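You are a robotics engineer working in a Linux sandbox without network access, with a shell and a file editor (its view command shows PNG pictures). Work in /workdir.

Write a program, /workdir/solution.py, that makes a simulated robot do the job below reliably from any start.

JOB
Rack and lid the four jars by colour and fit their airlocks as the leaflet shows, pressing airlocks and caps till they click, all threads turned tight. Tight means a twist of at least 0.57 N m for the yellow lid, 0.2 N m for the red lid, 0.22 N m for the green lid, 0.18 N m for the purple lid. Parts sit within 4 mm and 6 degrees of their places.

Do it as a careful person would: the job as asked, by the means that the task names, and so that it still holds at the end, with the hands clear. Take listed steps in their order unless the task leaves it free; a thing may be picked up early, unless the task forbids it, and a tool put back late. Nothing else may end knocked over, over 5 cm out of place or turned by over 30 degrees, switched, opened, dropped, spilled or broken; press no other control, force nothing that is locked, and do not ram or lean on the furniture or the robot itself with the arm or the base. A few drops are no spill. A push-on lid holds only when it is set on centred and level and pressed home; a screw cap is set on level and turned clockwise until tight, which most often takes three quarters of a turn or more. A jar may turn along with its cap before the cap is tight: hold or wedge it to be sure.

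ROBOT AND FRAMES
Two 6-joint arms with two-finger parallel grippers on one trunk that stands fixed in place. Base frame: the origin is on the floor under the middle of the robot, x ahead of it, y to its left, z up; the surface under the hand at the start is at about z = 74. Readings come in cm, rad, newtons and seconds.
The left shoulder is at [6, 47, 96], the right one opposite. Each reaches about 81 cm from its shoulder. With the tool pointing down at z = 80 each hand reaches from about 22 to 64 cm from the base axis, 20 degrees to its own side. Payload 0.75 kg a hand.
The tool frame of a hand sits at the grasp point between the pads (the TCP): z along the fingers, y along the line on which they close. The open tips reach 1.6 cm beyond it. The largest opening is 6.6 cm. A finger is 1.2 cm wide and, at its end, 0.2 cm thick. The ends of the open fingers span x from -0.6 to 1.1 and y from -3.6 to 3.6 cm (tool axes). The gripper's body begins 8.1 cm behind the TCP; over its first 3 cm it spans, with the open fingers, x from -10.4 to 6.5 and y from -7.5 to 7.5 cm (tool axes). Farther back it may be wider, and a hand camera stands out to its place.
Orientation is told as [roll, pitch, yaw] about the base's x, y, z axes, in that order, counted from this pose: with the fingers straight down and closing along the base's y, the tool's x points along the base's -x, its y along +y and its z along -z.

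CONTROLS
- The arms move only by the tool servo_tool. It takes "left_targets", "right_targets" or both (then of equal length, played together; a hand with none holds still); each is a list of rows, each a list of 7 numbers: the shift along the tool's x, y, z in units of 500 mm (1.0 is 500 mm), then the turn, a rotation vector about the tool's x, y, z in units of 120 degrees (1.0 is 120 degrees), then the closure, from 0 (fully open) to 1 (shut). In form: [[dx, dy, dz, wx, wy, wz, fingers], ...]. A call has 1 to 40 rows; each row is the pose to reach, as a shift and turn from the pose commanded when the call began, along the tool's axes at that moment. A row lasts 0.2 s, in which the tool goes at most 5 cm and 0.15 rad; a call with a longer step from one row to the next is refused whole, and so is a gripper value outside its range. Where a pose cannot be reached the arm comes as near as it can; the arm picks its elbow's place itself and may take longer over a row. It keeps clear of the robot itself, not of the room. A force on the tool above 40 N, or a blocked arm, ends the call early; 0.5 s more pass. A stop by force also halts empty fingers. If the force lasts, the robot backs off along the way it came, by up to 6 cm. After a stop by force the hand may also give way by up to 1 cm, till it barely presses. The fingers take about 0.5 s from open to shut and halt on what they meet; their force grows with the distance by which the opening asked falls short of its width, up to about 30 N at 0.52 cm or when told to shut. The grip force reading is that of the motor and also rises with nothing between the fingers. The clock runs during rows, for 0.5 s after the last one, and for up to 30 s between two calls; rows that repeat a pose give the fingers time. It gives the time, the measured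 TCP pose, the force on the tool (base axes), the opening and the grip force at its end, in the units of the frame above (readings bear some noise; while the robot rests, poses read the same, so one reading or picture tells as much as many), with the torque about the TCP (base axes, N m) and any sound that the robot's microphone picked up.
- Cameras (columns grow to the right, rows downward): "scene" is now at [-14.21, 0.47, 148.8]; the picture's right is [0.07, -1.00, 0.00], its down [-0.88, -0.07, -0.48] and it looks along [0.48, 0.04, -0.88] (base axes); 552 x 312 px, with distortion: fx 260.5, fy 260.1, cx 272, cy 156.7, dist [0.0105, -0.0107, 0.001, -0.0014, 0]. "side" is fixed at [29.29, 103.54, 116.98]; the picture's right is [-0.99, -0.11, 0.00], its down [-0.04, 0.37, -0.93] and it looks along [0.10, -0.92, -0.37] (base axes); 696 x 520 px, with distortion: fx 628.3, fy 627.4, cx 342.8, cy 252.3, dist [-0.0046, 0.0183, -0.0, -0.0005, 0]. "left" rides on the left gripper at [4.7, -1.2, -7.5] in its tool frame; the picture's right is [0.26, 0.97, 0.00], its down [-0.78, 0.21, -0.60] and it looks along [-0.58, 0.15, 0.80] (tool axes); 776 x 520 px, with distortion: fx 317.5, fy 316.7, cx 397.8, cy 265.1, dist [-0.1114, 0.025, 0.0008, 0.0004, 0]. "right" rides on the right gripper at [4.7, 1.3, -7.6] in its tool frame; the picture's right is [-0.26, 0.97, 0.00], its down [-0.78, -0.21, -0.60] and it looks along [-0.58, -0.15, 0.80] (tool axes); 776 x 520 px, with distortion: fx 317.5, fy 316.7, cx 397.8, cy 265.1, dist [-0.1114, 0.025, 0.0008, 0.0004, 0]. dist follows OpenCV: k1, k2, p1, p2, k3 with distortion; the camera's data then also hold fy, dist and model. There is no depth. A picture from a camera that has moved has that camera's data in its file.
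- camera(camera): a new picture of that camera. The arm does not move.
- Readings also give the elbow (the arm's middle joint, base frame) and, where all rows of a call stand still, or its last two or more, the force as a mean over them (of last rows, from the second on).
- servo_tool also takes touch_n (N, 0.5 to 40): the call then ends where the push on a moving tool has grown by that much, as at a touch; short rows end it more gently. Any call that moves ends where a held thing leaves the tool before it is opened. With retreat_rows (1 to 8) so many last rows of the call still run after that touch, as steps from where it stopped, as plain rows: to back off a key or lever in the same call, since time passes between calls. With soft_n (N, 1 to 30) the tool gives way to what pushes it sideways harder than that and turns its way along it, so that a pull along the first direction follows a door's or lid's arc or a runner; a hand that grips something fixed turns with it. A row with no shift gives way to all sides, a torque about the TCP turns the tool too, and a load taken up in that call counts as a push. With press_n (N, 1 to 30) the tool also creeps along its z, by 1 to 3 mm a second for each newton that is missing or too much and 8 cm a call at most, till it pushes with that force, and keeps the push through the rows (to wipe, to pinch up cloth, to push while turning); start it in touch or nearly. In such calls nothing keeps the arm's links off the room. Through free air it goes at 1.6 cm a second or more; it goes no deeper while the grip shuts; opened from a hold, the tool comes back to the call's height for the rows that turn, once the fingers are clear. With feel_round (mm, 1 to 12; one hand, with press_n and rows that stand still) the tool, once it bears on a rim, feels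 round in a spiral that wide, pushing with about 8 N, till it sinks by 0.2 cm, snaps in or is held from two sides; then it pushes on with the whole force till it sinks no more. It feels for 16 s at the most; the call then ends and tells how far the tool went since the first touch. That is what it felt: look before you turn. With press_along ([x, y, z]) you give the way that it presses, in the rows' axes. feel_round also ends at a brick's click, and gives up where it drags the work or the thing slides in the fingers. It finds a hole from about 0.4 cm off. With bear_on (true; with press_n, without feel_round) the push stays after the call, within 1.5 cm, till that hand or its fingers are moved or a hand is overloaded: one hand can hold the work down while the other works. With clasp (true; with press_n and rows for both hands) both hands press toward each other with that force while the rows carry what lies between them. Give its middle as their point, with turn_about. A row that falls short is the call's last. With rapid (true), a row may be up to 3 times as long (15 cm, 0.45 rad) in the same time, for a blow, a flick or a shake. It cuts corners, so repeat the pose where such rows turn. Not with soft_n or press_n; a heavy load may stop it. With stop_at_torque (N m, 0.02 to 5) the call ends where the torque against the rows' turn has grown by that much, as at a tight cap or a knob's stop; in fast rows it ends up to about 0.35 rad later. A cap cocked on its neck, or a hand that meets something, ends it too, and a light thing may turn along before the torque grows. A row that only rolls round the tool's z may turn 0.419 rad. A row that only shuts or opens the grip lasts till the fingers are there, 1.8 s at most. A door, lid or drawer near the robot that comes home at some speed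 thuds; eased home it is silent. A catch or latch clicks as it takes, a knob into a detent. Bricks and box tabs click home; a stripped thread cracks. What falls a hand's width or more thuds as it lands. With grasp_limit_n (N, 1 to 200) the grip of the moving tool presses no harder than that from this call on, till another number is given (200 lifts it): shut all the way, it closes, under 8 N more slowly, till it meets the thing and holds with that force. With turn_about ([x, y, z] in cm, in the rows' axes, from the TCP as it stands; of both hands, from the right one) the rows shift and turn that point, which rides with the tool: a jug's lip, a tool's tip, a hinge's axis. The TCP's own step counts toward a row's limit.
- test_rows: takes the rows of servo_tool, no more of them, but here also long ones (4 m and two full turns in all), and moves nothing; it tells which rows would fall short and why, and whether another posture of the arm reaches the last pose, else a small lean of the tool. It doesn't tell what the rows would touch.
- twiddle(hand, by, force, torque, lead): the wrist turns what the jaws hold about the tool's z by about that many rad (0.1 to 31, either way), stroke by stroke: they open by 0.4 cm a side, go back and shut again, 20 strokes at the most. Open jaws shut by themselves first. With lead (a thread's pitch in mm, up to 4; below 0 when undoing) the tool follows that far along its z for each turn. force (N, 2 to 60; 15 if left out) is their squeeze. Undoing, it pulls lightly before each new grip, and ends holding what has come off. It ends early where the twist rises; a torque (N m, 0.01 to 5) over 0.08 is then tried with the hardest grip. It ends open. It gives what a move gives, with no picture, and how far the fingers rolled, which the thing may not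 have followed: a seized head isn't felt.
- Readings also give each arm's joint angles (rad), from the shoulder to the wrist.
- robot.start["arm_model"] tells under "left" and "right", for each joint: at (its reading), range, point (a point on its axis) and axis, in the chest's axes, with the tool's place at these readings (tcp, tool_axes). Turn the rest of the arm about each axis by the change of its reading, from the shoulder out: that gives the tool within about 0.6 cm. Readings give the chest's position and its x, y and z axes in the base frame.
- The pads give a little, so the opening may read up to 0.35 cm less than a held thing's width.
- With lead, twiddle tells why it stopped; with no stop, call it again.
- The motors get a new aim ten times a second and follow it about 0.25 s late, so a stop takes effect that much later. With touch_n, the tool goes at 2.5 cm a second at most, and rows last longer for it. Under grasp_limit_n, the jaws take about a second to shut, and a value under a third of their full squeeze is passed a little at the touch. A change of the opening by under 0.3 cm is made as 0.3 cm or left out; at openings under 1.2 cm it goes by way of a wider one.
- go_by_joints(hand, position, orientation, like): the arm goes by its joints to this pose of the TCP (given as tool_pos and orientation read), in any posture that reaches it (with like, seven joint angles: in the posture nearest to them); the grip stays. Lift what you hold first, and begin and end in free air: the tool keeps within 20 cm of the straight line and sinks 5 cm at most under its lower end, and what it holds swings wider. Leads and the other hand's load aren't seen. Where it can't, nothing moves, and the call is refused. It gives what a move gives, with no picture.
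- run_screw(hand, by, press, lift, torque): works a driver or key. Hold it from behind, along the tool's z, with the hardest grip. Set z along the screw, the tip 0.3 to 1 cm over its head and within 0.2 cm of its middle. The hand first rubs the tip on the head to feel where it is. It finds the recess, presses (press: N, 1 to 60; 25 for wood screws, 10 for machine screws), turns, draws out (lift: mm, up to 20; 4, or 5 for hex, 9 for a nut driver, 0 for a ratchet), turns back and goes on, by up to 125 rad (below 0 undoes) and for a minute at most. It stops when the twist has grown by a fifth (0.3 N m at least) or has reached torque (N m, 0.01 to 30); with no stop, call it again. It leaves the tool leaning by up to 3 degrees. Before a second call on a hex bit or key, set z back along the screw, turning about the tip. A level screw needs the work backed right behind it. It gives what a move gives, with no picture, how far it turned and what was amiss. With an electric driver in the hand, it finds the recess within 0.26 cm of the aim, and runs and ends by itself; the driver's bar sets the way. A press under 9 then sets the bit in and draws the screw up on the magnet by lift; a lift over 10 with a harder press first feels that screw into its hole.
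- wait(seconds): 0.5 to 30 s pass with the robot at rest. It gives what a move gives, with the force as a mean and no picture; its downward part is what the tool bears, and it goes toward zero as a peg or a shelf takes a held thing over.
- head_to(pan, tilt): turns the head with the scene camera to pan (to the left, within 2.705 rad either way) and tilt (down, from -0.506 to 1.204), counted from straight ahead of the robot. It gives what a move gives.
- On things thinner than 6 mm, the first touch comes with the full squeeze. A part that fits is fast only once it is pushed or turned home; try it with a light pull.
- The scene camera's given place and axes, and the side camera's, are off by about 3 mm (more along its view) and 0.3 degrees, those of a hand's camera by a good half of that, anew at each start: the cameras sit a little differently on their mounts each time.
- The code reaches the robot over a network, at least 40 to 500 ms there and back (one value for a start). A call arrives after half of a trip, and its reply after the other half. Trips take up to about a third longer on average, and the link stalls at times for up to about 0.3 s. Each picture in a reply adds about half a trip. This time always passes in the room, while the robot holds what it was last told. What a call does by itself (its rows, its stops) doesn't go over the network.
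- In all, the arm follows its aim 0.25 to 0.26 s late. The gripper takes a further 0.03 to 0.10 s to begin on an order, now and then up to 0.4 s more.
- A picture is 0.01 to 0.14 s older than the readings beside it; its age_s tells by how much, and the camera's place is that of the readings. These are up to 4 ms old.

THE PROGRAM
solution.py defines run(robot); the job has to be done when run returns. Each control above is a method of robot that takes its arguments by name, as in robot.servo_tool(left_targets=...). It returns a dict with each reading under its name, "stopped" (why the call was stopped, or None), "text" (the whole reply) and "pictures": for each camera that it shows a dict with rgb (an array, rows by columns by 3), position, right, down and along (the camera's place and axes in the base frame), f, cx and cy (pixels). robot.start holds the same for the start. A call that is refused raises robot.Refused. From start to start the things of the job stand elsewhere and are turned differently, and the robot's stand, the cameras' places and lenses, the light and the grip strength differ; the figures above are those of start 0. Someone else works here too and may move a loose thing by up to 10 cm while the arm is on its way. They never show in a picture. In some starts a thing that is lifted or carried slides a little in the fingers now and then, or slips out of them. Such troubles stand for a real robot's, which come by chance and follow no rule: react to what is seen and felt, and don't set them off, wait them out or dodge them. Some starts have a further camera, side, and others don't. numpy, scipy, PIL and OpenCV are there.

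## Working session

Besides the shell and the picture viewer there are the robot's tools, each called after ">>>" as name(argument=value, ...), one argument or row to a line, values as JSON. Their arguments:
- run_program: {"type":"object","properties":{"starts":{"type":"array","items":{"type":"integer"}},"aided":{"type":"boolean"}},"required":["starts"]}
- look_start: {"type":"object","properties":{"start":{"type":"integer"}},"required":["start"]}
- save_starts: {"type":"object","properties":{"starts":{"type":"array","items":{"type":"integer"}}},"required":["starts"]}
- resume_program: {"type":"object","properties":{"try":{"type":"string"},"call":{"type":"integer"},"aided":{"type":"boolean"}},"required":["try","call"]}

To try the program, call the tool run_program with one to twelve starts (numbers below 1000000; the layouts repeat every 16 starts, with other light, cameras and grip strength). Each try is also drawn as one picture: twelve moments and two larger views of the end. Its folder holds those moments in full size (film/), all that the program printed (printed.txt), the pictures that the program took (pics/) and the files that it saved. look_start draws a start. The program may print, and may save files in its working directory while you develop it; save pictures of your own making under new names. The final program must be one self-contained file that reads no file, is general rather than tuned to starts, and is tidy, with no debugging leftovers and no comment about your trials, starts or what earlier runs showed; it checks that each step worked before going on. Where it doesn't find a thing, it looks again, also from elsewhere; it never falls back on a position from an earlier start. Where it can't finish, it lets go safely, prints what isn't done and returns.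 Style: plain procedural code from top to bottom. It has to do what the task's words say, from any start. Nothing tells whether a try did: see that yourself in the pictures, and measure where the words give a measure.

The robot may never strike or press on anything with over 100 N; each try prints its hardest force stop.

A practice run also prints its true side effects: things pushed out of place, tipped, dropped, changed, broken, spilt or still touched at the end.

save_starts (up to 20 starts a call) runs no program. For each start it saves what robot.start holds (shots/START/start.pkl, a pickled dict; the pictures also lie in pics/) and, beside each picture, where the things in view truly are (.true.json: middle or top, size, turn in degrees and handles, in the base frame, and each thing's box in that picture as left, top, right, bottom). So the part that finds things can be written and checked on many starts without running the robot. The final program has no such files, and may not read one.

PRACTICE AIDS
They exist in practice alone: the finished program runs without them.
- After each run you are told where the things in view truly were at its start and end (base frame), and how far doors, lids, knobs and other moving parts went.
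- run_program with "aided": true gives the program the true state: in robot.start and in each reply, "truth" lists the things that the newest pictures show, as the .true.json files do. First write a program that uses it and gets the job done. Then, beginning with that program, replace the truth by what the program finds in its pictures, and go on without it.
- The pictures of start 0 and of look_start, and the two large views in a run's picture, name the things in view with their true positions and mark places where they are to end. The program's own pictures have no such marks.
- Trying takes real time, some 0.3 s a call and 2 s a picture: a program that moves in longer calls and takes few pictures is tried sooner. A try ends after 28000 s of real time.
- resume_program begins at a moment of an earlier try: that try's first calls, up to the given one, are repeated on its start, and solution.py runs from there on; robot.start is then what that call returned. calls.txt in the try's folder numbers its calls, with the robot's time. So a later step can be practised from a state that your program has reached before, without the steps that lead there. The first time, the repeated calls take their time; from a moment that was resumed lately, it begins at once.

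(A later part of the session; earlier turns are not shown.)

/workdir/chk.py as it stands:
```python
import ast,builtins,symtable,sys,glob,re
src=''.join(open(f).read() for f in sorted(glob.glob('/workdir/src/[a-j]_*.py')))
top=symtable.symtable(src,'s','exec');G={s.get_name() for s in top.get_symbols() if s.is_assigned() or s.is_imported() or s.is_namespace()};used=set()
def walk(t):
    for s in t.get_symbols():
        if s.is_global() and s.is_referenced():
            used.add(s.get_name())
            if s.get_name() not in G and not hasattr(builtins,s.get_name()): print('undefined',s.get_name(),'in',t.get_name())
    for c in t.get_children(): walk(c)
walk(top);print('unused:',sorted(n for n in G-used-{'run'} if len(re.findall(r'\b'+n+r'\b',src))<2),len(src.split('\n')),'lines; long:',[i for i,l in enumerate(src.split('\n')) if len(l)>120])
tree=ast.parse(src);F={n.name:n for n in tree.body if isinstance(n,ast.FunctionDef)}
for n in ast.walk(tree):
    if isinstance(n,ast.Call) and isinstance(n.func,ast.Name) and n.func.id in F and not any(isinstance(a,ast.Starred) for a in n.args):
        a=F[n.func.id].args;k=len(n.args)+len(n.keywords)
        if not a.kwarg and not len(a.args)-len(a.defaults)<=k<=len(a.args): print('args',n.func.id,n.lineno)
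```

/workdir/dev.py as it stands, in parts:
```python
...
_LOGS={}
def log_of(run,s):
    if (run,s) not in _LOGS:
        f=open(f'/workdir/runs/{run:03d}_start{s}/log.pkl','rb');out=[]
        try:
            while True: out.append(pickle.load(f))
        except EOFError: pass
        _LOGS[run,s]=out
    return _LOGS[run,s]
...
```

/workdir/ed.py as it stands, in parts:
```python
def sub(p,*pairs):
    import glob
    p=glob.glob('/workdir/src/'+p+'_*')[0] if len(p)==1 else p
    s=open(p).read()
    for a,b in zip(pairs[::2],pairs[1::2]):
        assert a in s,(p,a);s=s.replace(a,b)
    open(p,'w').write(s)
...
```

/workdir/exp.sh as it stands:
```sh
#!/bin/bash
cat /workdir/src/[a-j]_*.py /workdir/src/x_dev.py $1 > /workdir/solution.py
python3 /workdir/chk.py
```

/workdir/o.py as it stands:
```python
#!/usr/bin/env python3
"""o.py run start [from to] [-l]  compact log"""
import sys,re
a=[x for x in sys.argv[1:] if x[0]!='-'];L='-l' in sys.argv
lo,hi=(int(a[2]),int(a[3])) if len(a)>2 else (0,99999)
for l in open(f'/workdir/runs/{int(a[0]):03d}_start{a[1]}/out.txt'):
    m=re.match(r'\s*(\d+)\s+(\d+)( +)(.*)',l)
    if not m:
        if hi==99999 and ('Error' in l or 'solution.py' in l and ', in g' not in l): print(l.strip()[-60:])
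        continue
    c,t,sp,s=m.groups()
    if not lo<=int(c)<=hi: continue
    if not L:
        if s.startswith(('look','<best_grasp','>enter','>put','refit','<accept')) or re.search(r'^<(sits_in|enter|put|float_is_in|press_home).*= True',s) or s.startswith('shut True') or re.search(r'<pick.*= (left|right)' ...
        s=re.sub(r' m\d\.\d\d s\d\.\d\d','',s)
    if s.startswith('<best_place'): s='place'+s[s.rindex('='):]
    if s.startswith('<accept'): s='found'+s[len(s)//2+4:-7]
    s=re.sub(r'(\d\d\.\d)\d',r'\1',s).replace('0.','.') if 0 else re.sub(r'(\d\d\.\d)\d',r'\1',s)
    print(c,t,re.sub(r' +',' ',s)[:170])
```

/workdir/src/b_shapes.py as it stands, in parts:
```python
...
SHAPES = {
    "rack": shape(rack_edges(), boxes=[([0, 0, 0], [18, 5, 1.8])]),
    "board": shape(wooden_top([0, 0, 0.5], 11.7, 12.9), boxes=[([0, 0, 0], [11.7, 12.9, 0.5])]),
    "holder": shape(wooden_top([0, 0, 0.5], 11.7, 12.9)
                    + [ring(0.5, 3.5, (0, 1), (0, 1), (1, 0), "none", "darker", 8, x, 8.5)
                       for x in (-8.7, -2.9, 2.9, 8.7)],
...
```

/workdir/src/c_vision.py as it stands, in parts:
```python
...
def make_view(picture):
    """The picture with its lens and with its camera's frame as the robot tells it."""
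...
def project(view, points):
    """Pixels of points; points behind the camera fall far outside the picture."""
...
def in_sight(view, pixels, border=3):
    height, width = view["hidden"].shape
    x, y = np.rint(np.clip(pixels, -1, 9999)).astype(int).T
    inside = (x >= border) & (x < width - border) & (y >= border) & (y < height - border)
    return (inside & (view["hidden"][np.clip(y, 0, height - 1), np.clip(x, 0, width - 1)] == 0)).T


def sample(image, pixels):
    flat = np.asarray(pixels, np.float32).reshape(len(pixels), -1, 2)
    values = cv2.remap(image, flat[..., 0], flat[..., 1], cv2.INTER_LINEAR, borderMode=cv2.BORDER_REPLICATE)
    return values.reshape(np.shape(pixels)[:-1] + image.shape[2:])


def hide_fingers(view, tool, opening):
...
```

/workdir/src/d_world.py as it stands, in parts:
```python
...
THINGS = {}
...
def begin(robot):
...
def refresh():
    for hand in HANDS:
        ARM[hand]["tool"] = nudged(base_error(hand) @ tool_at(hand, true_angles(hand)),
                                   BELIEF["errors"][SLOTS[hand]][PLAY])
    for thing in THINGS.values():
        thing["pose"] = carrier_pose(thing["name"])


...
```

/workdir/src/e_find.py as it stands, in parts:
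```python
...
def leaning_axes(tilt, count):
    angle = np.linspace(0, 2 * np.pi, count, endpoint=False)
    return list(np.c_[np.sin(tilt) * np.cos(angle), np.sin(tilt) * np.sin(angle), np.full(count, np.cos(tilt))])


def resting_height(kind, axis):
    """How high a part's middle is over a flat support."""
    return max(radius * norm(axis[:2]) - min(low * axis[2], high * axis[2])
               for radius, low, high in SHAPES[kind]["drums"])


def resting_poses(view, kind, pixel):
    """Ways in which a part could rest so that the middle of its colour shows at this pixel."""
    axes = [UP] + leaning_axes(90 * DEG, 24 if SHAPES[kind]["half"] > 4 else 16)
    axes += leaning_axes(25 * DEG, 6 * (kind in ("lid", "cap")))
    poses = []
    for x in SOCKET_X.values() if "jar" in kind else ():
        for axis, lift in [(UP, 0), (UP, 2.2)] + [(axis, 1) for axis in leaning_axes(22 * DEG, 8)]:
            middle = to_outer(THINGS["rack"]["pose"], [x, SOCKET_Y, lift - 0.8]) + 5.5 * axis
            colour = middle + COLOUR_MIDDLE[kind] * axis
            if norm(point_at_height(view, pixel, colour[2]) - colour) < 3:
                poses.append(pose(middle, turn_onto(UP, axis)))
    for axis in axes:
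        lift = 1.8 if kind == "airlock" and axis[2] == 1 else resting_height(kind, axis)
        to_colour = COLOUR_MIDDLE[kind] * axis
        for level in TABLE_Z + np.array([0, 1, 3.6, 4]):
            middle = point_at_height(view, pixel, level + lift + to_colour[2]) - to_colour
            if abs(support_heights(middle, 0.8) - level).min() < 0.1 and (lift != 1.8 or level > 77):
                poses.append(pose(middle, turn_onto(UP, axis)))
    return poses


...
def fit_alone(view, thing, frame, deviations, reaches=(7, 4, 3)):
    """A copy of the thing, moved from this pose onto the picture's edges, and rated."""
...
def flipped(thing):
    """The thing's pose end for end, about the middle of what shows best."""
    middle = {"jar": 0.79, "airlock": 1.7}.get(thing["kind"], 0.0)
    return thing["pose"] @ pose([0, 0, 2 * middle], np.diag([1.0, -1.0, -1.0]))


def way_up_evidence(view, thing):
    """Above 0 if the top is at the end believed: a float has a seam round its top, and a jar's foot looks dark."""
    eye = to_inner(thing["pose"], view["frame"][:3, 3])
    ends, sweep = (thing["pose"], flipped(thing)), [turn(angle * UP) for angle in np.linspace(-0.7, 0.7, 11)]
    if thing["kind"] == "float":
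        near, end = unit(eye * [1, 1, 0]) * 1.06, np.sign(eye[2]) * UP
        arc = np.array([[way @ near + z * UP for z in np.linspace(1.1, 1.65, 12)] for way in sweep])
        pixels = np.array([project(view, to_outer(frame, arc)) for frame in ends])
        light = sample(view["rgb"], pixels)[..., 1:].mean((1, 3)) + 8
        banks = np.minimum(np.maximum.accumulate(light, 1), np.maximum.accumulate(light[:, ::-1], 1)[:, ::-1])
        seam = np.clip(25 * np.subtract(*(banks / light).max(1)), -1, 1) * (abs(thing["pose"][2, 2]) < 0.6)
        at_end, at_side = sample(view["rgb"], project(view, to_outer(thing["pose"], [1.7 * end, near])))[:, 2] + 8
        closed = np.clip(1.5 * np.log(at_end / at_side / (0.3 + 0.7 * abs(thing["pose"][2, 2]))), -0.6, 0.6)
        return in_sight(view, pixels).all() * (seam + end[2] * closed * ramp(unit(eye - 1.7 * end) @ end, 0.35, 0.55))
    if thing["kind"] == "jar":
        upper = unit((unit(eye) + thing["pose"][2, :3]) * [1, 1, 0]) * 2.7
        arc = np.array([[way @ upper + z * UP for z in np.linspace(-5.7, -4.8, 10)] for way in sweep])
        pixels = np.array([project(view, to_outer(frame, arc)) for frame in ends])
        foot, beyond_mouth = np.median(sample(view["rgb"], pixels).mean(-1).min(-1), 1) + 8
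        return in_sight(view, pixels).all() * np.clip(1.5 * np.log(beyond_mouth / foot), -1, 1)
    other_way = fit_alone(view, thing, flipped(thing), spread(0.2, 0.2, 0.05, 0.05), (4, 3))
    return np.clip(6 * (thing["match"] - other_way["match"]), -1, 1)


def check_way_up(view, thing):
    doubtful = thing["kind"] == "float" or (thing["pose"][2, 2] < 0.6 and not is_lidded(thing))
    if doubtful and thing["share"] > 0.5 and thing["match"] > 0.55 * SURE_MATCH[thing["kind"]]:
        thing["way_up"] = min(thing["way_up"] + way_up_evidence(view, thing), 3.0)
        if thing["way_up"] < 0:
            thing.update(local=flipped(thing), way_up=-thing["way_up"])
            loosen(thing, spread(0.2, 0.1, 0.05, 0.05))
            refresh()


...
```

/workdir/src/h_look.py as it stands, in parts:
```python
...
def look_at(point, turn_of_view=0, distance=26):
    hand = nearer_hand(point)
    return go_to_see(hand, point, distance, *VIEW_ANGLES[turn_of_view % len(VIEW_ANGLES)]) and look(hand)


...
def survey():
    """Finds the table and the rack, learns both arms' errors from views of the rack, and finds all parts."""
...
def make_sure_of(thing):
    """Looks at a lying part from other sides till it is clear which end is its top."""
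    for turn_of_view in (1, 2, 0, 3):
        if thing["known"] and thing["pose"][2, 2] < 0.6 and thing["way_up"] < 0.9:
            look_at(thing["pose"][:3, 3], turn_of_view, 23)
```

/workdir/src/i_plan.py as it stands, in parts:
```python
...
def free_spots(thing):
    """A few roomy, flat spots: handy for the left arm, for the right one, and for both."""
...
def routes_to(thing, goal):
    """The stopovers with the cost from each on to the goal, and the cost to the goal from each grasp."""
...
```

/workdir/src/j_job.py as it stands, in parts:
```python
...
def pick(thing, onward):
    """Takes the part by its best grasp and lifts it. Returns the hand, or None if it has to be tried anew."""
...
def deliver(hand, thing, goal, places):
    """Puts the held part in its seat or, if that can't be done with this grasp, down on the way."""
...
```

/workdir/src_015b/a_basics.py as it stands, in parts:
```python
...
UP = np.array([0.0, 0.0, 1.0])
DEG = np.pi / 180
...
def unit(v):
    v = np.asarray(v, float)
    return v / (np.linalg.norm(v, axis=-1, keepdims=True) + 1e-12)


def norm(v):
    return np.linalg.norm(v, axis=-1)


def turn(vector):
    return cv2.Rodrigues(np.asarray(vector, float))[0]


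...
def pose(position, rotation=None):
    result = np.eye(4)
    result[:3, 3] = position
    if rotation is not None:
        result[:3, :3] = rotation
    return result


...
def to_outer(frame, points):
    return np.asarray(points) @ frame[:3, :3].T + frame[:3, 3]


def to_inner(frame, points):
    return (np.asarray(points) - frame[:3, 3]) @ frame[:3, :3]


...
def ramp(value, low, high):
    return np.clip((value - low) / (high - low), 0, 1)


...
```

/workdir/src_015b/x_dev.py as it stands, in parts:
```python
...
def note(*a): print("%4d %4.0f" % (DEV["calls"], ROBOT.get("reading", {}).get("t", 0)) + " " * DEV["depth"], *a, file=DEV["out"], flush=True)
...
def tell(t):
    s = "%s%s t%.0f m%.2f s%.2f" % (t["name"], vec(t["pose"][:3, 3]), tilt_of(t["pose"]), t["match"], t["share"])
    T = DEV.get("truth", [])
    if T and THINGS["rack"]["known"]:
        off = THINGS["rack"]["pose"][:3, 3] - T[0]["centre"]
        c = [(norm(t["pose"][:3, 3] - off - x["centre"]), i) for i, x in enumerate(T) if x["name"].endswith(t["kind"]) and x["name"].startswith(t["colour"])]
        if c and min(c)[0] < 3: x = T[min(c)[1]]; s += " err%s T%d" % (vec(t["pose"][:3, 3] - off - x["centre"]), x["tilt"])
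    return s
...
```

View /workdir/v/a.png

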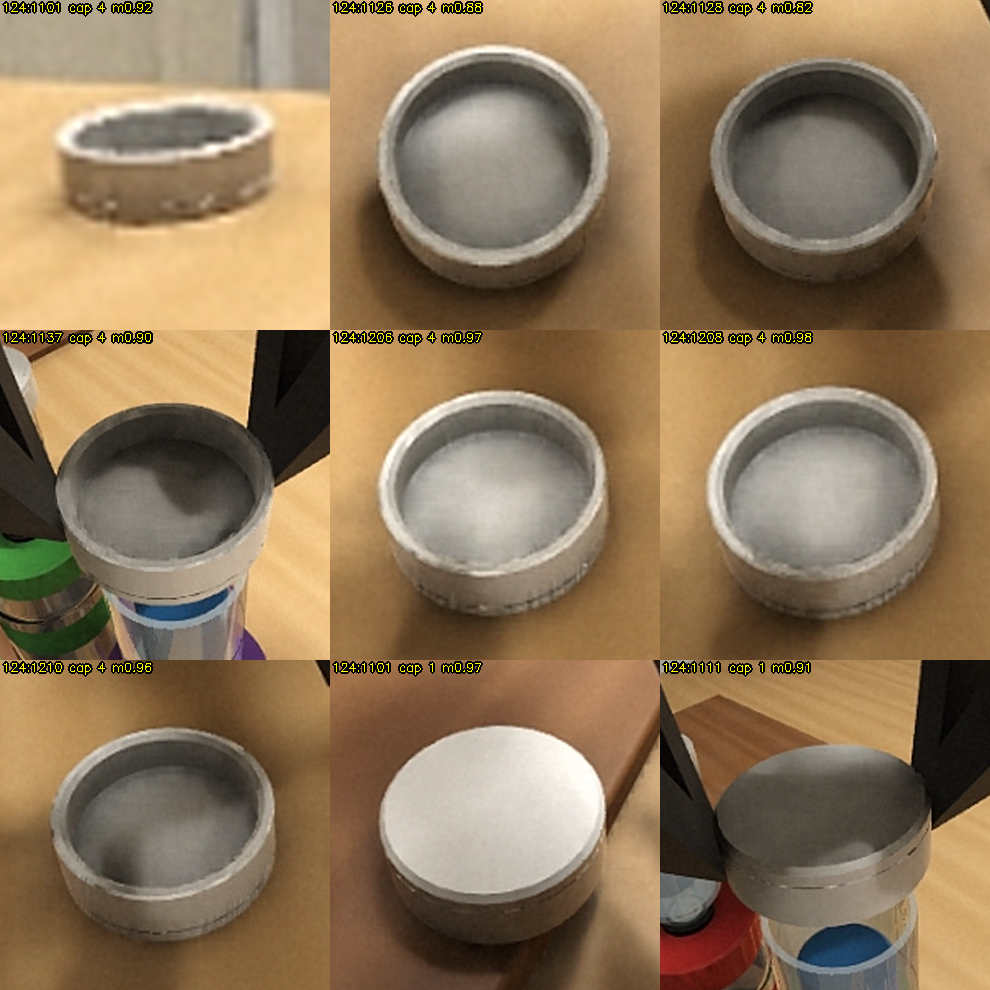

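```bash
cd /workdir && cat > t42.py <<'E'
from dev import *
# dataset of resting caps and lids (crops kept as whole views, thinned)
out=[]
for run,ss in ((16,(112,113,114,116,117,118,119,120,121,124,125,127)),(15,(1,2,3,6,8,10,11,13,14,15))):
    for s in ss:
        L=log_of(run,s);cams={x[0]:x for x in L if x[1]=='camera'}
        for r in L:
            if r[1]!='look': continue
            T=[t for t in r[3]['THINGS'].values() if t['kind'] in('cap','lid') and t['known'] and t['on'] is None and t['share']>.5 and t['match']>.38 and norm(t['pose'][:3,3]-r[2]['frame'][:3,3])<38]
            if T: out.append((run,s,r[0],r[2],cams[r[0]][3]['pictures'][r[2]['camera']],r[3]['ARM'][r[2]['camera']],T))
        _LOGS.clear()
pickle.dump(out,open('v/rest.pkl','wb'));print(len(out))
E
python3 t42.py; cat ex/e7.py | head -60; cat ed.py
```

```text
def experiment(robot):
    begin(robot); aided_things(); views = []
    def snap(tag, h, first=False):
        v = dlook(h, first) if h != "scene" else take_view(h)
        views.append((tag, len(LOG) - 1, {k: v[k] for k in ("frame", "told", "camera", "lens")}, {k: ARM[k]["tool"] for k in HANDS}))
    for h in HANDS: park(h)
    take_reading(robot.head_to(pan=0.1, tilt=0.9)); snap("scene", "scene")
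    R = THINGS["rack"]["pose"][:3, 3].copy(); T = ROBOT["reading"]["truth"]
    FURNITURE.append(({"drums": [], "boxes": [([75, R[1] + 3, 80], [13, 22, 16])]}, np.eye(4)))
    for h, s in (("left", 1), ("right", -1)):
        for sl, sw in ((25, 0), (35, 55), (15, -55)):
            print(go_to_see(h, R + [0, 6 * s, 0], 28, sl, sw), end=" "); snap("calib", h, True)
        B = R + [-2, 32 * s, 0]
        for p, sl, sw in ((B, 15, 0), (B + [6, -4 * s, 0], 30, -40 * s), (B + [14, 6 * s, 0], 20, 25 * s)):
            print(go_to_see(h, p, 28, sl, sw), end=" "); snap("survey", h)
        for t in T:
            if t["tilt"] > 10 and (t["centre"][1] - R[1]) * s > 0:
                for sl, sw in ((15, 0), (35, 60), (35, -60)):
                    print(go_to_see(h, np.array(t["centre"]), 22 if h == "right" else 25, sl, sw), end=" "); snap("close " + t["name"], h)
    pickle.dump((views, ROBOT["reading"]["truth"]), open("views.pkl", "wb"))
def sub(p,*pairs):
    import glob
    p=glob.glob('/workdir/src/'+p+'_*')[0] if len(p)==1 else p
    s=open(p).read()
    for a,b in zip(pairs[::2],pairs[1::2]):
        assert a in s,(p,a);s=s.replace(a,b)
    open(p,'w').write(s)
def func(p,text,after=None):
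    """replace (or insert after another) a top-level function"""
    import glob,re
    p=glob.glob('/workdir/src/'+p+'_*')[0];s=open(p).read();text=text.strip('\n')+'\n'
    name=after or re.match(r'def (\w+)',text).group(1)
    m=re.search(r'^def '+name+r'\(.*?\n(?=\n\n\S|\Z)',s,re.S|re.M);assert m,name
    open(p,'w').write(s[:m.end()]+'\n\n'+text+s[m.end():] if after else s[:m.start()]+text+s[m.end():])
def drop(p,name):
    import glob,re
    p=glob.glob('/workdir/src/'+p+'_*')[0];s=open(p).read()
    m=re.search(r'\n\n^def '+name+r'\(.*?\n(?=\n\n\S|\Z)',s,re.S|re.M);assert m,name
    open(p,'w').write(s[:m.start()]+s[m.end():])Traceback (most recent call last):
  File "/workdir/t42.py", line 11, in <module>
    _LOGS.clear()
    ^^^^^
NameError: name '_LOGS' is not defined
```

```bash
cd /workdir && sed -i '1s/.*/exec(open("dev.py").read())/' t42.py && time python3 t42.py && cat > t43.py <<'E'
exec(open("dev.py").read())
D=pickle.load(open('v/rest.pkl','rb'))
def hollow(view,thing):
    eye=to_inner(thing["pose"],view["frame"][:3,3]);end=np.sign(eye[2])*UP
    far=-unit(eye*[1,1,0]);sweep=[turn(angle * UP) for angle in np.linspace(-1.2, 1.2, 11)]
    R=SHAPES[thing['kind']]['radius']
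    arc=np.array([[way@far*r+0.6*end for r in np.linspace(R-0.75,R-0.08,12)] for way in sweep])
    px=project(view,to_outer(thing['pose'],arc));light=sample(view['rgb'],px)[...,2]+8
    rise=np.log(light[:,4:]/light[:,:-4]).max(1)
    ok=in_sight(view,px).all(1)
    return (np.median(rise[ok]) if ok.sum()>5 else np.nan),unit(eye)@end,norm(eye)
res=[]
for run,s,c,vv,p,arm,T in D:
    T=[t for t in T if t['kind']=='cap']
    if not T: continue
    p=dict(p);p['rgb']=cv2.imdecode(p['rgb'],1);v=make_view(p);v.update(vv);hide_fingers(v,arm['tool'],arm['opening'])
    for t in T: res.append((run,s,c,int(t['name'][-1]),s==124 and t['name']=='cap 4' and c>1090,*hollow(v,t),t['match']))
res=np.array(res,float);np.save('v/hollow.npy',res)
for ud in (0,1):
    for lo,hi in((0,.3),(.3,.5),(.5,1)):
        r=res[(res[:,4]==ud)&(res[:,6]>lo)&(res[:,6]<=hi)&np.isfinite(res[:,5])]
        if len(r):print(ud,lo,len(r),np.percentile(r[:,5],[0,1,10,50,90,99,100]))
r=res[(res[:,4]==0)&np.isfinite(res[:,5])];print(r[np.argsort(-r[:,5])[:14]])
E
OMP_NUM_THREADS=1 python3 t43.py
```

```text
1866
0 0 90 [-0.1  -0.09 -0.06 -0.01  0.13  0.2   0.22]
0 0.3 286 [-0.05 -0.04 -0.01  0.    0.01  0.02  0.02]
0 0.5 1608 [-0.09 -0.01 -0.    0.    0.01  0.05  0.08]
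1 0 2 [0.19 0.19 0.19 0.19 0.19 0.19 0.19]
1 0.5 23 [0.5  0.5  0.56 0.63 0.78 0.95 0.97]
[[ 16.   124.   731.     4.     0.     0.22   0.02  22.71   0.81]
 [ 16.   113.   693.     2.     0.     0.2    0.14  32.71   0.74]
 [ 15.     1.   603.     3.     0.     0.2    0.09  32.95   0.72]
 [ 16.   120.   829.     1.     0.     0.18   0.08  23.1    0.67]
 [ 15.     3.   619.     4.     0.     0.17   0.08  23.1    0.78]
 [ 15.     8.   798.     1.     0.     0.17   0.04  23.38   0.71]
 [ 15.     8.   814.     1.     0.     0.17   0.05  24.15   0.75]
 [ 15.     1.   606.     2.     0.     0.16   0.01  33.04   0.87]
 [ 15.     1.   601.     3.     0.     0.15   0.07  33.5    0.72]
 [ 15.     1.   614.     3.     0.     0.13   0.01  33.48   0.89]
 [ 16.   124.   696.     4.     0.     0.13   0.04  21.08   0.78]
 [ 15.     3.   624.     4.     0.     0.11   0.04  23.63   0.87]
 [ 16.   112.   648.     1.     0.     0.09   0.01  23.82   0.84]
 [ 16.   112.   734.     4.     0.     0.08   0.78  13.61   0.98]]
real	0m5.762s
user	0m4.371s
sys	0m1.466s
```

```bash
cd /workdir && sed -i "s/t\['kind'\]=='cap'\]/t['kind']==sys.argv[1]]/; s/int(t\['name'\]\[-1\])/list(COLOURS+('white',)).index(t['colour'])/; s/\[\.\.\.,2\]+8/.mean(-1)+8/" t43.py && OMP_NUM_THREADS=1 python3 t43.py cap | head -6 && OMP_NUM_THREADS=1 python3 t43.py lid | head -12; ./o.py 16 124 960 1100 -l | grep -v "look r" | cut -c1-190 | tail -32
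```

```text
0 0 90 [-0.08 -0.06 -0.04 -0.    0.12  0.19  0.2 ]
0 0.3 286 [-0.04 -0.02 -0.01  0.    0.01  0.02  0.03]
0 0.5 1608 [-0.09 -0.    0.    0.    0.01  0.04  0.08]
1 0 2 [0.19 0.19 0.19 0.19 0.19 0.19 0.19]
1 0.5 23 [0.48 0.49 0.53 0.62 0.76 0.89 0.91]
[[ 16.   124.   731.     4.     0.     0.2    0.02  22.71   0.81]
0 0 15 [0.03 0.03 0.04 0.13 0.19 0.3  0.32]
0 0.3 40 [0.01 0.01 0.02 0.14 0.19 0.32 0.34]
0 0.5 751 [-0.01 -0.    0.    0.01  0.04  0.15  0.28]
[[ 15.     8.   152.     2.     0.     0.34   0.3   26.23   0.82]
 [ 15.     8.   147.     2.     0.     0.32   0.29  26.3    0.79]
 [ 16.   120.   160.     2.     0.     0.29   0.31  25.38   0.84]
 [ 16.   121.   151.     3.     0.     0.28   0.75  11.89   0.89]
 [ 16.   121.    34.     3.     0.     0.23   0.77  33.02   0.89]
 [ 16.   121.   149.     3.     0.     0.23   0.8   15.85   0.95]
 [ 15.    15.   154.     2.     0.     0.23   0.36  27.38   0.84]
 [ 16.   118.   194.     1.     0.     0.21   0.33  33.8    0.86]
 [ 16.   118.   201.     1.     0.     0.2    0.29  31.15   0.82]
1044 1631 place= 0.84 @airlock 3(32.8,14.7,92.8) t0 (32.9,14.6,94.7)
1044 1631 >put left cap 2(45.8,-0.11,77.9) t0 m0.95 s0.80 err(-0.10,-0.03,0.00) T0 @airlock 3(32.8,14.7,92.8) t0 (32.9,14.6,94.7) True
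1046 1636 look l cap 2(32.8,14.5,96.4) t0 m0.93 s0.85 err(-0.15,0.01,-0.04) T1 rack m0.85 in(0.64,-0.04,1.73)
1046 1636 >enter left cap 2(32.8,14.5,96.4) t0 m0.93 s0.85 err(-0.15,0.01,-0.04) T1 @airlock 3(32.8,14.7,92.8) t0
1048 1638 look l cap 2(32.8,14.7,95.5) t0 m0.96 s0.83 err(-0.14,-0.03,-0.13) T0 rack m0.85 in(0.64,-0.04,1.74)
1050 1640 look l cap 2(32.5,15.2,94.5) t15 m0.96 s0.82 err(-0.08,-0.09,-0.10) T15 rack m0.89 in(0.64,-0.04,1.74)
1054 1646 look l cap 2(32.7,14.8,93.4) t0 m0.95 s0.80 err(-0.08,0.01,-0.04) T0 rack m0.84 in(0.65,-0.04,1.74)
1054 1646 <enter = True
1056 1648 !! None ['heard: snap'] [[1.3, -2.3, 24.3], [-0.7, 0.9, 0.6]]
1057 1652 <press_home left cap 2(32.7,14.9,92.8) t0 m0.95 s0.80 err(-0.09,-0.05,-0.12) T0 @airlock 3(32.8,14.7,92.8) t0 = True
1060 1655 look l cap 2(32.8,14.9,92.8) t1 m0.96 s1.00 err(-0.06,-0.07,-0.10) T0 rack m0.81
1060 1655 <sits_in cap 2(32.8,14.9,92.8) t1 m0.96 s1.00 err(-0.06,-0.07,-0.10) T0 @airlock 3(32.8,14.7,92.8) t0 0.93 = True
1060 1655 >fit_one cap
1060 1655 <best_grasp cap 1(33.0,-26.4,75.6) t1 m0.00 s0.00 err(0.07,-0.09,0.03) T0 = grasp right g0 sl25 c1.5 o5.8
1060 1655 <best_grasp cap 3(39.1,-33.7,75.6) t1 m0.00 s0.00 = grasp right g0 sl25 c1.4 o5.8
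1060 1655 <best_grasp cap 4(45.7,-51.7,73.8) t4 m0.00 s0.00 = grasp left g0 sl-135 cinf o5.8
1060 1655 >bring cap 3(39.1,-33.7,75.6) t1 m0.00 s0.00 @airlock 2(32.7,5.92,92.8) t0 
1060 1655 <best_grasp cap 3(39.1,-33.7,75.6) t1 m0.00 s0.00 = grasp right g0 sl25 c1.4 o5.8
1069 1672 shut True 3.65 33.1
1071 1674 <pick cap 3(39.1,-33.6,79.4) t1 m0.86 s0.80 = right
1071 1674 place= 0.57 @airlock 2(32.7,5.92,92.8) t0 (32.5,5.70,94.4)
1071 1674 >put right cap 3(39.1,-33.6,79.4) t1 m0.86 s0.80 @airlock 2(32.7,5.92,92.8) t0 (32.5,5.70,94.4) True
1074 1681 >enter right cap 3(32.6,5.80,96.4) t0 m0.87 s0.73 @airlock 2(32.7,5.92,92.8) t0
1091 1704 <enter = True
1092 1704 !! None ['heard: snap'] [[0.5, -1.0, 0.4], [-4.4, -9.9, 11.7]]
1093 1707 <press_home right cap 3(32.7,5.73,92.8) t1 m0.91 s0.70 @airlock 2(32.7,5.92,92.8) t0 = True
1096 1710 <sits_in cap 3(32.7,5.91,92.9) t1 m0.93 s1.00 @airlock 2(32.7,5.92,92.8) t0 0.93 = True
1096 1710 >fit_one cap
1096 1710 <best_grasp cap 1(33.0,-26.3,75.6) t1 m0.00 s0.00 err(0.02,-0.07,0.00) T0 = grasp right g0 sl25 c1.2 o5.8
1096 1710 <best_grasp cap 4(45.7,-51.7,73.8) t4 m0.00 s0.00 = grasp left g0 sl-135 cinf o5.8
1096 1710 >bring cap 1(33.0,-26.3,75.6) t1 m0.00 s0.00 err(0.02,-0.07,0.00) T0 @airlock 1(32.9,-3.11,92.9) t0 
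1096 1710 <best_grasp cap 1(33.0,-26.3,75.6) t1 m0.00 s0.00 err(0.02,-0.07,0.00) T0 = grasp right g0 sl25 c1.2 o5.8
```

```bash
cd /workdir && cat > /tmp/e.py <<'E'
from ed import *
sub('e','''    """Above 0 if the top is at the end believed: a float has a seam round its top, and a jar's foot looks dark."""
''','''    """Above 0 if the top is at the end believed.

    A float has a seam round its top, a jar's foot looks dark, and so does the inside of a lid's or cap's skirt.
    """
''','''    other_way = fit_alone(view, thing, flipped(thing), spread''','''    if thing["kind"] in ("lid", "cap"):
        radius, low, high = SHAPES[thing["kind"]]["drums"][0]
        far, level = -unit(eye * [1, 1, 0]), (high if eye[2] > 0 else low) * UP
        arc = np.array([[way @ far * (radius - inset) + level for inset in np.linspace(0.75, 0.08, 12)] for way in sweep])
        pixels = project(view, to_outer(thing["pose"], arc))
        light = np.log(sample(view["rgb"], pixels).mean(-1) + 8)
        closed = np.clip(5 * (0.3 - np.median((light[:, 4:] - light[:, :-4]).max(1))), -1, 1)
        return in_sight(view, pixels).all() * np.sign(eye[2]) * closed * ramp(abs(unit(eye)[2]), 0.3, 0.55)
    other_way = fit_alone(view, thing, flipped(thing), spread''',
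'''{"jar": 0.79, "airlock": 1.7}''','''{"jar": 0.79, "airlock": 1.7, "lid": -0.15}''',
'''    doubtful = thing["kind"] == "float" or (''','''    doubtful = thing["kind"] in ("lid", "float", "cap") or (''',
'''    axes += leaning_axes(25 * DEG, 6 * (kind in ("lid", "cap")))
''','''    axes += leaning_axes(25 * DEG, 6 * (kind in ("lid", "cap"))) + [-UP] * (kind == "lid")
''')
E
PYTHONPATH=. python3 /tmp/e.py
cat > ex/flip.py <<'E'
def experiment(robot):
    global check_way_up
    begin(robot); survey(); real = check_way_up
    for name in ("red lid", "cap 1", "yellow lid", "cap 2"):
        t = THINGS[name]
        for phase in (0, 1):
            check_way_up = real if phase else (lambda view, thing: None)
            if not phase: t.update(local=flipped(t)); refresh()
            else:
                for k in range(4):
                    v = look_at(t["pose"][:3, 3], k, 20 + 3 * (k % 2)); note("VIEW", tell(t), t["way_up"], v and way_up_evidence(v, t))
            for _ in range(5):
                if not t["known"] or t["pose"][2, 2] > 0.9: break
                spot = min(free_spots(t), key=lambda s: norm(s - t["pose"][:3, 3]))
                goal = {"on": None, "pose": pose(spot + resting_height(t["kind"], UP) * UP + 0.3 * UP * (t["kind"] == "lid" and not phase))}
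                places, onward = routes_to(t, goal)
                if phase: make_sure_of(t)
                hand = pick(t, onward)
                if hand: deliver(hand, t, goal, places)
            note("PHASE", phase, tell(t), t["known"], t["way_up"])
E
./exp.sh ex/flip.py
```

```text
unused: [] 2287 lines; long: [1065]
```

>>> run_program(
  starts=[0,3],
  aided=true,
)

```text
start 0: the program ran to its end; ended at 207 s after 94 calls; force stops 0; side effects: none; picture: runs/017_start0/film.png
truly, at the start (base frame, cm): jar rack middle [41.4, 13.1, 75.8], turned -85.0 degrees; yellow banded jar middle [48.4, 37.2, 80.5], turned -90.0 degrees; blue float middle [42.7, -20.2, 76.7], turned 79.0 degrees; red banded jar middle [49.5, 55.4, 80.5], turned -96.0 degrees; blue float middle [37.7, -18.7, 76.7], turned -24.0 degrees; green banded jar middle [39.6, 52.8, 80.5], turned -90.0 degrees; blue float middle [27.3, -10.5, 76.7], turned 173.0 degrees; purple banded jar middle [48.4, 45.0, 80.5], turned -90.0 degrees; blue float middle [42.5, -29.2, 76.7], turned -116.0 degrees; yellow lid middle [30.8, 45.0, 75.9], turned -90.0 degrees; clear airlock middle [48.1, -12.3, 79.8], turned -90.0 degrees; white dust cap middle [34.1, -12.3, 75.6], turned -90.0 degrees; red lid middle [39.6, 37.2, 75.9], turned -90.0 degrees; clear airlock middle [61.0, -22.1, 75.6], turned 172.0 degrees; white dust cap middle [29.6, -18.1, 75.6], turned -90.0 degrees; green lid middle [30.8, 37.2, 75.9], turned -90.0 degrees
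truly, at the end (base frame, cm): jar rack middle [41.4, 13.1, 75.8], turned -85.0 degrees; yellow banded jar middle [48.4, 37.2, 80.5], turned -90.0 degrees; blue float middle [42.7, -20.2, 76.7], turned 79.0 degrees; red banded jar middle [49.5, 55.4, 80.5], turned -96.0 degrees; blue float middle [37.7, -18.7, 76.7], turned -24.0 degrees; green banded jar middle [39.6, 52.8, 80.5], turned -90.0 degrees; blue float middle [27.3, -10.5, 76.7], turned 173.0 degrees; purple banded jar middle [48.4, 45.0, 80.5], turned -90.0 degrees; blue float middle [42.5, -29.2, 76.7], turned -116.0 degrees; yellow lid middle [30.8, 45.0, 75.9], turned -90.0 degrees; clear airlock middle [48.1, -12.3, 79.8], turned -90.0 degrees; white dust cap middle [34.1, -12.3, 75.6], turned -90.0 degrees; red lid middle [39.6, 37.2, 75.9], turned -90.0 degrees; clear airlock middle [61.0, -22.1, 75.6], turned 172.0 degrees; white dust cap middle [29.6, -18.1, 75.6], turned -90.0 degrees; green lid middle [30.8, 37.2, 75.9], turned -90.0 degrees

start 3: the program ran to its end; ended at 177 s after 87 calls; force stops 0; side effects: none; picture: runs/017_start3/film.png
truly, at the start (base frame, cm): jar rack middle [47.4, 2.8, 75.8], turned -87.0 degrees; yellow banded jar middle [53.0, 27.4, 80.5], turned -92.0 degrees; blue float middle [48.6, -34.9, 76.7], turned -92.0 degrees; red banded jar middle [61.4, 45.0, 79.5], turned 164.0 degrees; blue float middle [39.0, -27.5, 76.7], turned 158.0 degrees; green banded jar middle [43.8, 44.1, 80.5], turned -140.0 degrees; blue float middle [46.8, -24.1, 76.7], turned 39.0 degrees; purple banded jar middle [53.2, 35.2, 80.5], turned -92.0 degrees; blue float middle [52.6, -45.1, 75.1], turned -179.0 degrees; yellow lid middle [34.1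, 35.6, 75.9], turned -101.0 degrees; clear airlock middle [53.1, -22.3, 79.8], turned -90.0 degrees; white dust cap middle [39.1, -22.3, 75.6], turned -90.0 degrees; red lid middle [44.0, 33.1, 75.9], turned 70.0 degrees; clear airlock middle [53.1, -28.1, 79.8], turned -90.0 degrees; white dust cap middle [30.9, -25.4, 75.3], turned 47.0 degrees; green lid middle [35.4, 28.0, 75.9], turned -92.0 degrees
truly, at the end (base frame, cm): jar rack middle [47.4, 2.8, 75.8], turned -87.0 degrees; yellow banded jar middle [53.0, 27.4, 80.5], turned -92.0 degrees; blue float middle [48.6, -34.9, 76.7], turned -92.0 degrees; red banded jar middle [61.4, 45.0, 79.5], turned 164.0 degrees; blue float middle [39.0, -27.5, 76.7], turned 158.0 degrees; green banded jar middle [43.8, 44.1, 80.5], turned -140.0 degrees; blue float middle [46.8, -24.1, 76.7], turned 39.0 degrees; purple banded jar middle [53.2, 35.2, 80.5], turned -92.0 degrees; blue float middle [52.6, -45.1, 75.1], turned -179.0 degrees; yellow lid middle [31.3, 14.9, 74.9], turned -43.0 degrees; clear airlock middle [53.1, -22.3, 79.8], turned -90.0 degrees; white dust cap middle [39.1, -22.3, 75.6], turned -90.0 degrees; red lid middle [44.0, 33.1, 75.9], turned 70.0 degrees; clear airlock middle [53.1, -28.1, 79.8], turned -90.0 degrees; white dust cap middle [30.9, -25.4, 75.3], turned 47.0 degrees; green lid middle [35.4, 28.0, 75.9], turned -92.0 degrees
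```

```bash
cd /workdir && for s in 0 3; do echo == $s; sed -n '/<survey/,/END/p' runs/017_start$s/out.txt | cut -c1-170 | awk '!seen[substr($0,10)]++' | head -60; done
```

```text
== 0
  32   71 <survey  = True
  32   71  <best_grasp red lid(39.75,37.79,75.58) t179 m0.00 s0.00 err(-0.21,-0.04,-0.32) T0  = grasp left g0 sl-135 cinf o6.6
  32   71 <pick red lid(39.75,37.79,75.58) t179 m0.00 s0.00 err(-0.21,-0.04,-0.32) T0  = None
  32   71 PHASE 0 red lid(39.75,37.79,75.58) t179 m0.00 s0.00 err(-0.21,-0.04,-0.32) T0 True 3.0
  34   79 look l  rack m0.98
  34   79 VIEW red lid(39.73,37.79,75.59) t179 m0.73 s1.00 err(-0.22,-0.04,-0.31) T0 2.0 -1.0
  36   83 look l  rack m0.81
  36   83 VIEW red lid(39.75,37.78,75.57) t179 m0.73 s1.00 err(-0.21,-0.06,-0.33) T0 1.0 -1.0
  38   89 look l  rack m0.88
  38   89 VIEW red lid(39.75,37.79,75.58) t179 m0.64 s1.00 err(-0.21,-0.05,-0.32) T0 0.0 -1.0
  40   94 look l  rack m0.91
  40   94 VIEW red lid(39.77,37.79,75.87) t1 m0.65 s1.00 err(-0.18,-0.04,-0.03) T0 1.0 1.0
  40   94 PHASE 1 red lid(39.77,37.79,75.87) t1 m0.65 s1.00 err(-0.18,-0.04,-0.03) T0 True 1.0
  40   94  <best_grasp cap 1(27.65,-30.73,75.59) t178 m0.00 s0.00  = grasp right g0 sl135 c131.9 o4.8
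  43  104  look r cap 1(27.65,-30.76,75.43) t175 m0.70 s1.00 rack m0.00
  45  106   look r cap 1(27.64,-30.77,75.45) t173 m0.60 s1.00 rack m0.00
  48  110   <lose cap 1(27.64,-30.77,75.46) t173 m0.36 s1.00 = None
  48  110   <accept_sighting  cap 1(27.62,-30.82,75.27) t27 m0.93 s1.00 cap 1(27.60,-30.83,75.22) t27 m0.92 s1.00 = None
  48  110   look r cap 1(27.62,-30.82,75.27) t27 m0.93 s1.00 rack m0.00
  48  110  <reach_round right cap 1(27.62,-30.82,75.27) t27 m0.93 s1.00 grasp right g0 sl135 c131.9 o4.8 = False
  51  114  look r cap 1(27.64,-30.80,75.32) t28 m0.98 s1.00 rack m0.00
  51  114 <pick cap 1(27.64,-30.80,75.32) t28 m0.98 s1.00  = None
  51  114  <best_grasp cap 1(27.64,-30.80,75.32) t28 m0.98 s1.00  = grasp right g0 sl-30 c2.4 o5.8
  53  118  look r cap 1(27.64,-30.81,75.46) t28 m0.96 s1.00 rack m0.00
  55  120   look r cap 1(27.64,-30.81,75.51) t28 m0.98 s1.00 rack m0.00
  58  126  shut True 3.66 29.7
  60  128  look r cap 1(27.60,-30.88,79.59) t27 m0.96 s0.63 rack m0.00 in(0.01,-0.03,1.55)
  60  128 <pick cap 1(27.60,-30.88,79.59) t27 m0.96 s0.63  = right
  60  128 <best_place right cap 1(27.60,-30.88,79.59) t27 m0.96 s0.63 @None(43.00,-40.50,74.60) t0  = 0.13 @None(43.00,-40.50,74.60) t0 (43.73,-40.27,75.94)
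  60  128 >put right cap 1(27.60,-30.88,79.59) t27 m0.96 s0.63 @None(43.00,-40.50,74.60) t0 (43.73,-40.27,75.94) True
  62  131  look r cap 1(43.08,-40.54,77.32) t0 m0.93 s0.65 rack m0.00 in(0.01,-0.05,1.55)
  64  133  look r cap 1(43.09,-40.57,75.67) t1 m0.89 s0.70 rack m0.00 in(0.01,-0.06,1.58)
  68  140  look r cap 1(42.97,-40.48,74.62) t1 m0.99 s1.00 rack m0.00
  68  140 PHASE 0 cap 1(42.97,-40.48,74.62) t1 m0.99 s1.00 True 0.0
  70  143 look r  rack m0.00
  70  143 VIEW cap 1(42.99,-40.47,74.69) t1 m0.88 s1.00 1.0 1.0
  72  147 VIEW cap 1(42.98,-40.47,74.69) t1 m0.94 s1.00 2.0 1.0
  74  153 VIEW cap 1(42.99,-40.46,74.69) t1 m0.90 s1.00 3.0 1.0
  76  158 VIEW cap 1(43.00,-40.47,74.68) t1 m0.99 s1.00 3.0 1.0
  76  158 PHASE 1 cap 1(43.00,-40.47,74.68) t1 m0.99 s1.00 True 3.0
  76  158  <best_grasp yellow lid(30.94,45.53,75.59) t179 m0.96 s0.55 err(-0.23,-0.11,-0.32) T0  = grasp left g0 sl-135 cinf o6.6
  76  158 <pick yellow lid(30.94,45.53,75.59) t179 m0.96 s0.55 err(-0.23,-0.11,-0.32) T0  = None
  76  158 PHASE 0 yellow lid(30.94,45.53,75.59) t179 m0.96 s0.55 err(-0.23,-0.11,-0.32) T0 True 3.0
  79  167 look l  rack m0.00
  79  167 VIEW yellow lid(30.92,45.53,75.59) t179 m0.72 s1.00 err(-0.25,-0.11,-0.32) T0 2.0 -1.0
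  81  171 VIEW yellow lid(30.91,45.52,75.58) t179 m0.65 s1.00 err(-0.25,-0.12,-0.33) T0 1.0 -1.0
  83  177 look l  rack m0.89
  83  177 VIEW yellow lid(30.91,45.52,75.60) t179 m0.66 s1.00 err(-0.24,-0.11,-0.32) T0 0.0 -1.0
  85  181 VIEW yellow lid(30.92,45.52,75.90) t1 m0.91 s1.00 err(-0.24,-0.12,-0.02) T0 1.0 1.0
  85  181 PHASE 1 yellow lid(30.92,45.52,75.90) t1 m0.91 s1.00 err(-0.24,-0.12,-0.02) T0 True 1.0
  85  181  <best_grasp cap 2(30.24,-17.41,75.43) t172 m0.00 s0.00 err(0.28,0.05,-0.18) T0  = grasp left g0 sl-135 cinf o5.8
  85  181 <pick cap 2(30.24,-17.41,75.43) t172 m0.00 s0.00 err(0.28,0.05,-0.18) T0  = None
  85  181 PHASE 0 cap 2(30.24,-17.41,75.43) t172 m0.00 s0.00 err(0.28,0.05,-0.18) T0 True 2.0
  88  191 look r  rack m0.97
  88  191 VIEW cap 2(30.25,-17.52,75.51) t174 m0.90 s1.00 err(0.26,-0.08,-0.11) T0 1.0 -1.0
  90  196 look r  rack m0.80
  90  196 VIEW cap 2(30.24,-17.52,75.55) t176 m0.66 s1.00 err(0.27,-0.07,-0.07) T0 0.0 -1.0
  92  202 VIEW cap 2(30.24,-17.54,75.57) t4 m0.77 s1.00 err(0.26,-0.10,-0.05) T0 1.0 1.0
  94  206 look r  rack m1.00
  94  206 VIEW cap 2(30.24,-17.54,75.57) t4 m1.00 s1.00 err(0.25,-0.10,-0.05) T0 2.0 1.0
== 3
  32   61 <survey  = True
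  32   61  <best_grasp red lid(43.53,33.32,75.63) t179 m0.91 s0.53 err(-0.22,-0.03,-0.28) T0  = grasp left g0 sl-135 cinf o6.6
  32   61 <pick red lid(43.53,33.32,75.63) t179 m0.91 s0.53 err(-0.22,-0.03,-0.28) T0  = None
  32   61 PHASE 0 red lid(43.53,33.32,75.63) t179 m0.91 s0.53 err(-0.22,-0.03,-0.28) T0 True 3.0
  34   69 look l  rack m0.98
  34   69 VIEW red lid(43.52,33.31,75.63) t179 m0.71 s1.00 err(-0.23,-0.03,-0.28) T0 2.0 -1.0
  36   72 look l  rack m0.97
  36   72 VIEW red lid(43.53,33.31,75.62) t179 m0.73 s1.00 err(-0.22,-0.05,-0.29) T0 1.0 -1.0
  38   78 look l  rack m0.87
  38   78 VIEW red lid(43.52,33.32,75.61) t179 m0.61 s1.00 err(-0.23,-0.03,-0.30) T0 0.0 -1.0
  40   81 look l  rack m0.66
  40   81 VIEW red lid(43.54,33.31,75.90) t1 m0.70 s1.00 err(-0.20,-0.04,-0.02) T0 1.0 1.0
  40   81 PHASE 1 red lid(43.54,33.31,75.90) t1 m0.70 s1.00 err(-0.20,-0.04,-0.02) T0 True 1.0
  40   81  <best_grasp cap 1(39.00,-22.06,75.59) t179 m0.89 s1.00 err(0.16,-0.00,-0.02) T0  = grasp left g0 sl-135 cinf o5.8
  40   81 <pick cap 1(39.00,-22.06,75.59) t179 m0.89 s1.00 err(0.16,-0.00,-0.02) T0  = None
  40   81 PHASE 0 cap 1(39.00,-22.06,75.59) t179 m0.89 s1.00 err(0.16,-0.00,-0.02) T0 True 3.0
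  43   91 refit m0.62 (-0.11,-0.12,0.11) float 4(52.51,-44.95,75.16) t102 m0.77 s1.00 err(0.16,-0.10,0.05) T89
  43   91 look r  rack m0.99
  43   91 VIEW cap 1(39.01,-22.07,75.60) t179 m0.94 s1.00 err(0.15,-0.02,-0.01) T0 2.0 -1.0
  45   95 look r  rack m0.89
  45   95 VIEW cap 1(39.02,-22.07,75.60) t179 m0.88 s1.00 err(0.15,-0.02,-0.01) T0 1.0 -1.0
  47  100 refit m0.65 (0.03,-0.28,0.00) cap 4(33.84,-42.86,75.41) t35 m0.82 s0.92
  47  100 look r  rack m0.97
  47  100 VIEW cap 1(39.00,-22.06,75.59) t178 m0.88 s1.00 err(0.14,-0.03,-0.02) T0 0.0 -1.0
  49  105 look r  rack m1.00
  49  105 VIEW cap 1(39.00,-22.06,75.59) t2 m0.97 s1.00 err(0.14,-0.03,-0.02) T0 1.0 1.0
  49  105 PHASE 1 cap 1(39.00,-22.06,75.59) t2 m0.97 s1.00 err(0.14,-0.03,-0.02) T0 True 1.0
  49  105  <best_grasp yellow lid(33.74,35.79,75.65) t180 m0.86 s0.33 err(-0.11,-0.08,-0.26) T0  = grasp left g0 sl135 c145.8 o6.6
  53  115  <lose yellow lid(33.76,35.80,75.66) t180 m0.00 s1.00 = None
  53  115  <accept_sighting  yellow lid(36.14,41.35,75.97) t1 m0.91 s0.86 err(-0.22,-0.12,0.06) T0 yellow lid(36.14,41.35,75.97) t1 m0.91 s0.86 err(-0.22,-0.12,0.06) T0 =
  53  115  look l yellow lid(36.14,41.35,75.97) t1 m0.91 s0.86 err(-0.22,-0.12,0.06) T0 rack m0.00
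  53  115  <best_grasp yellow lid(36.14,41.35,75.97) t1 m0.91 s0.86 err(-0.22,-0.12,0.06) T0  = grasp left g0 sl-15 c0.4 o6.6
  55  119  look l yellow lid(36.14,41.38,75.98) t1 m0.97 s1.00 err(-0.22,-0.09,0.06) T0 rack m0.99
  57  121   look l yellow lid(36.13,41.39,76.00) t1 m0.96 s1.00 err(-0.23,-0.08,0.09) T0 rack m0.00
  60  126  shut True 5.11 32.6
  62  128  look l yellow lid(35.89,41.47,79.92) t0 m0.94 s0.89 err(-0.27,-0.10,0.11) T0 rack m0.00 in(0.11,0.05,1.12)
  62  128 <pick yellow lid(35.89,41.47,79.92) t0 m0.94 s0.89 err(-0.27,-0.10,0.11) T0  = left
  62  128 <best_place left yellow lid(35.89,41.47,79.92) t0 m0.94 s0.89 err(-0.27,-0.10,0.11) T0 @None(31.00,15.00,75.25) t0  = 0.00 @None(31.00,15.00,75.25) t0 (31.25,14
  62  128 >put left yellow lid(35.89,41.47,79.92) t0 m0.94 s0.89 err(-0.27,-0.10,0.11) T0 @None(31.00,15.00,75.25) t0 (31.25,14.68,76.30) True
  64  132  look l yellow lid(30.77,15.01,77.87) t0 m0.98 s0.87 err(-0.08,-0.07,0.06) T0 rack m0.97 in(0.10,0.05,1.12)
  66  134  look l yellow lid(30.94,15.12,76.41) t0 m0.98 s0.85 err(-0.11,-0.06,0.09) T0 rack m0.98 in(0.10,0.05,1.13)
  70  139  look l yellow lid(30.97,15.09,75.06) t1 m1.00 s1.00 err(-0.11,-0.10,0.15) T0 rack m0.99
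  70  139 PHASE 0 yellow lid(30.97,15.09,75.06) t1 m1.00 s1.00 err(-0.11,-0.10,0.15) T0 True 1.0
  72  141 look l  rack m0.93
  72  141 VIEW yellow lid(30.98,15.11,75.00) t0 m0.92 s1.00 err(-0.10,-0.07,0.09) T0 2.0 1.0
  74  145 look l  rack m0.89
  74  145 VIEW yellow lid(30.98,15.10,74.97) t1 m0.97 s1.00 err(-0.10,-0.08,0.06) T0 3.0 1.0
  76  150 look l  rack m0.99
  76  150 VIEW yellow lid(31.00,15.10,74.96) t1 m0.89 s1.00 err(-0.07,-0.07,0.04) T0 3.0 1.0
  78  154 look l  rack m0.95
  78  154 VIEW yellow lid(31.00,15.09,74.95) t1 m0.97 s1.00 err(-0.07,-0.07,0.03) T0 3.0 1.0
  78  154 PHASE 1 yellow lid(31.00,15.09,74.95) t1 m0.97 s1.00 err(-0.07,-0.07,0.03) T0 True 3.0
  78  154  <best_grasp cap 2(39.07,-33.64,75.61) t179 m0.95 s1.00  = grasp left g0 sl-135 cinf o5.8
  78  154 <pick cap 2(39.07,-33.64,75.61) t179 m0.95 s1.00  = None
  78  154 PHASE 0 cap 2(39.07,-33.64,75.61) t179 m0.95 s1.00 True 3.0
  81  164 look r  rack m0.00
  81  164 VIEW cap 2(39.08,-33.66,75.61) t179 m0.88 s1.00 2.0 -1.0
  83  168 refit m0.62 (1.25,0.26,-1.27) float 4(53.74,-44.62,73.99) t104 m0.87 s1.00 err(1.36,0.24,-1.13) T89
  83  168 look r  rack m0.86
  83  168 VIEW cap 2(39.08,-33.67,75.61) t178 m0.91 s1.00 1.0 -1.0
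```

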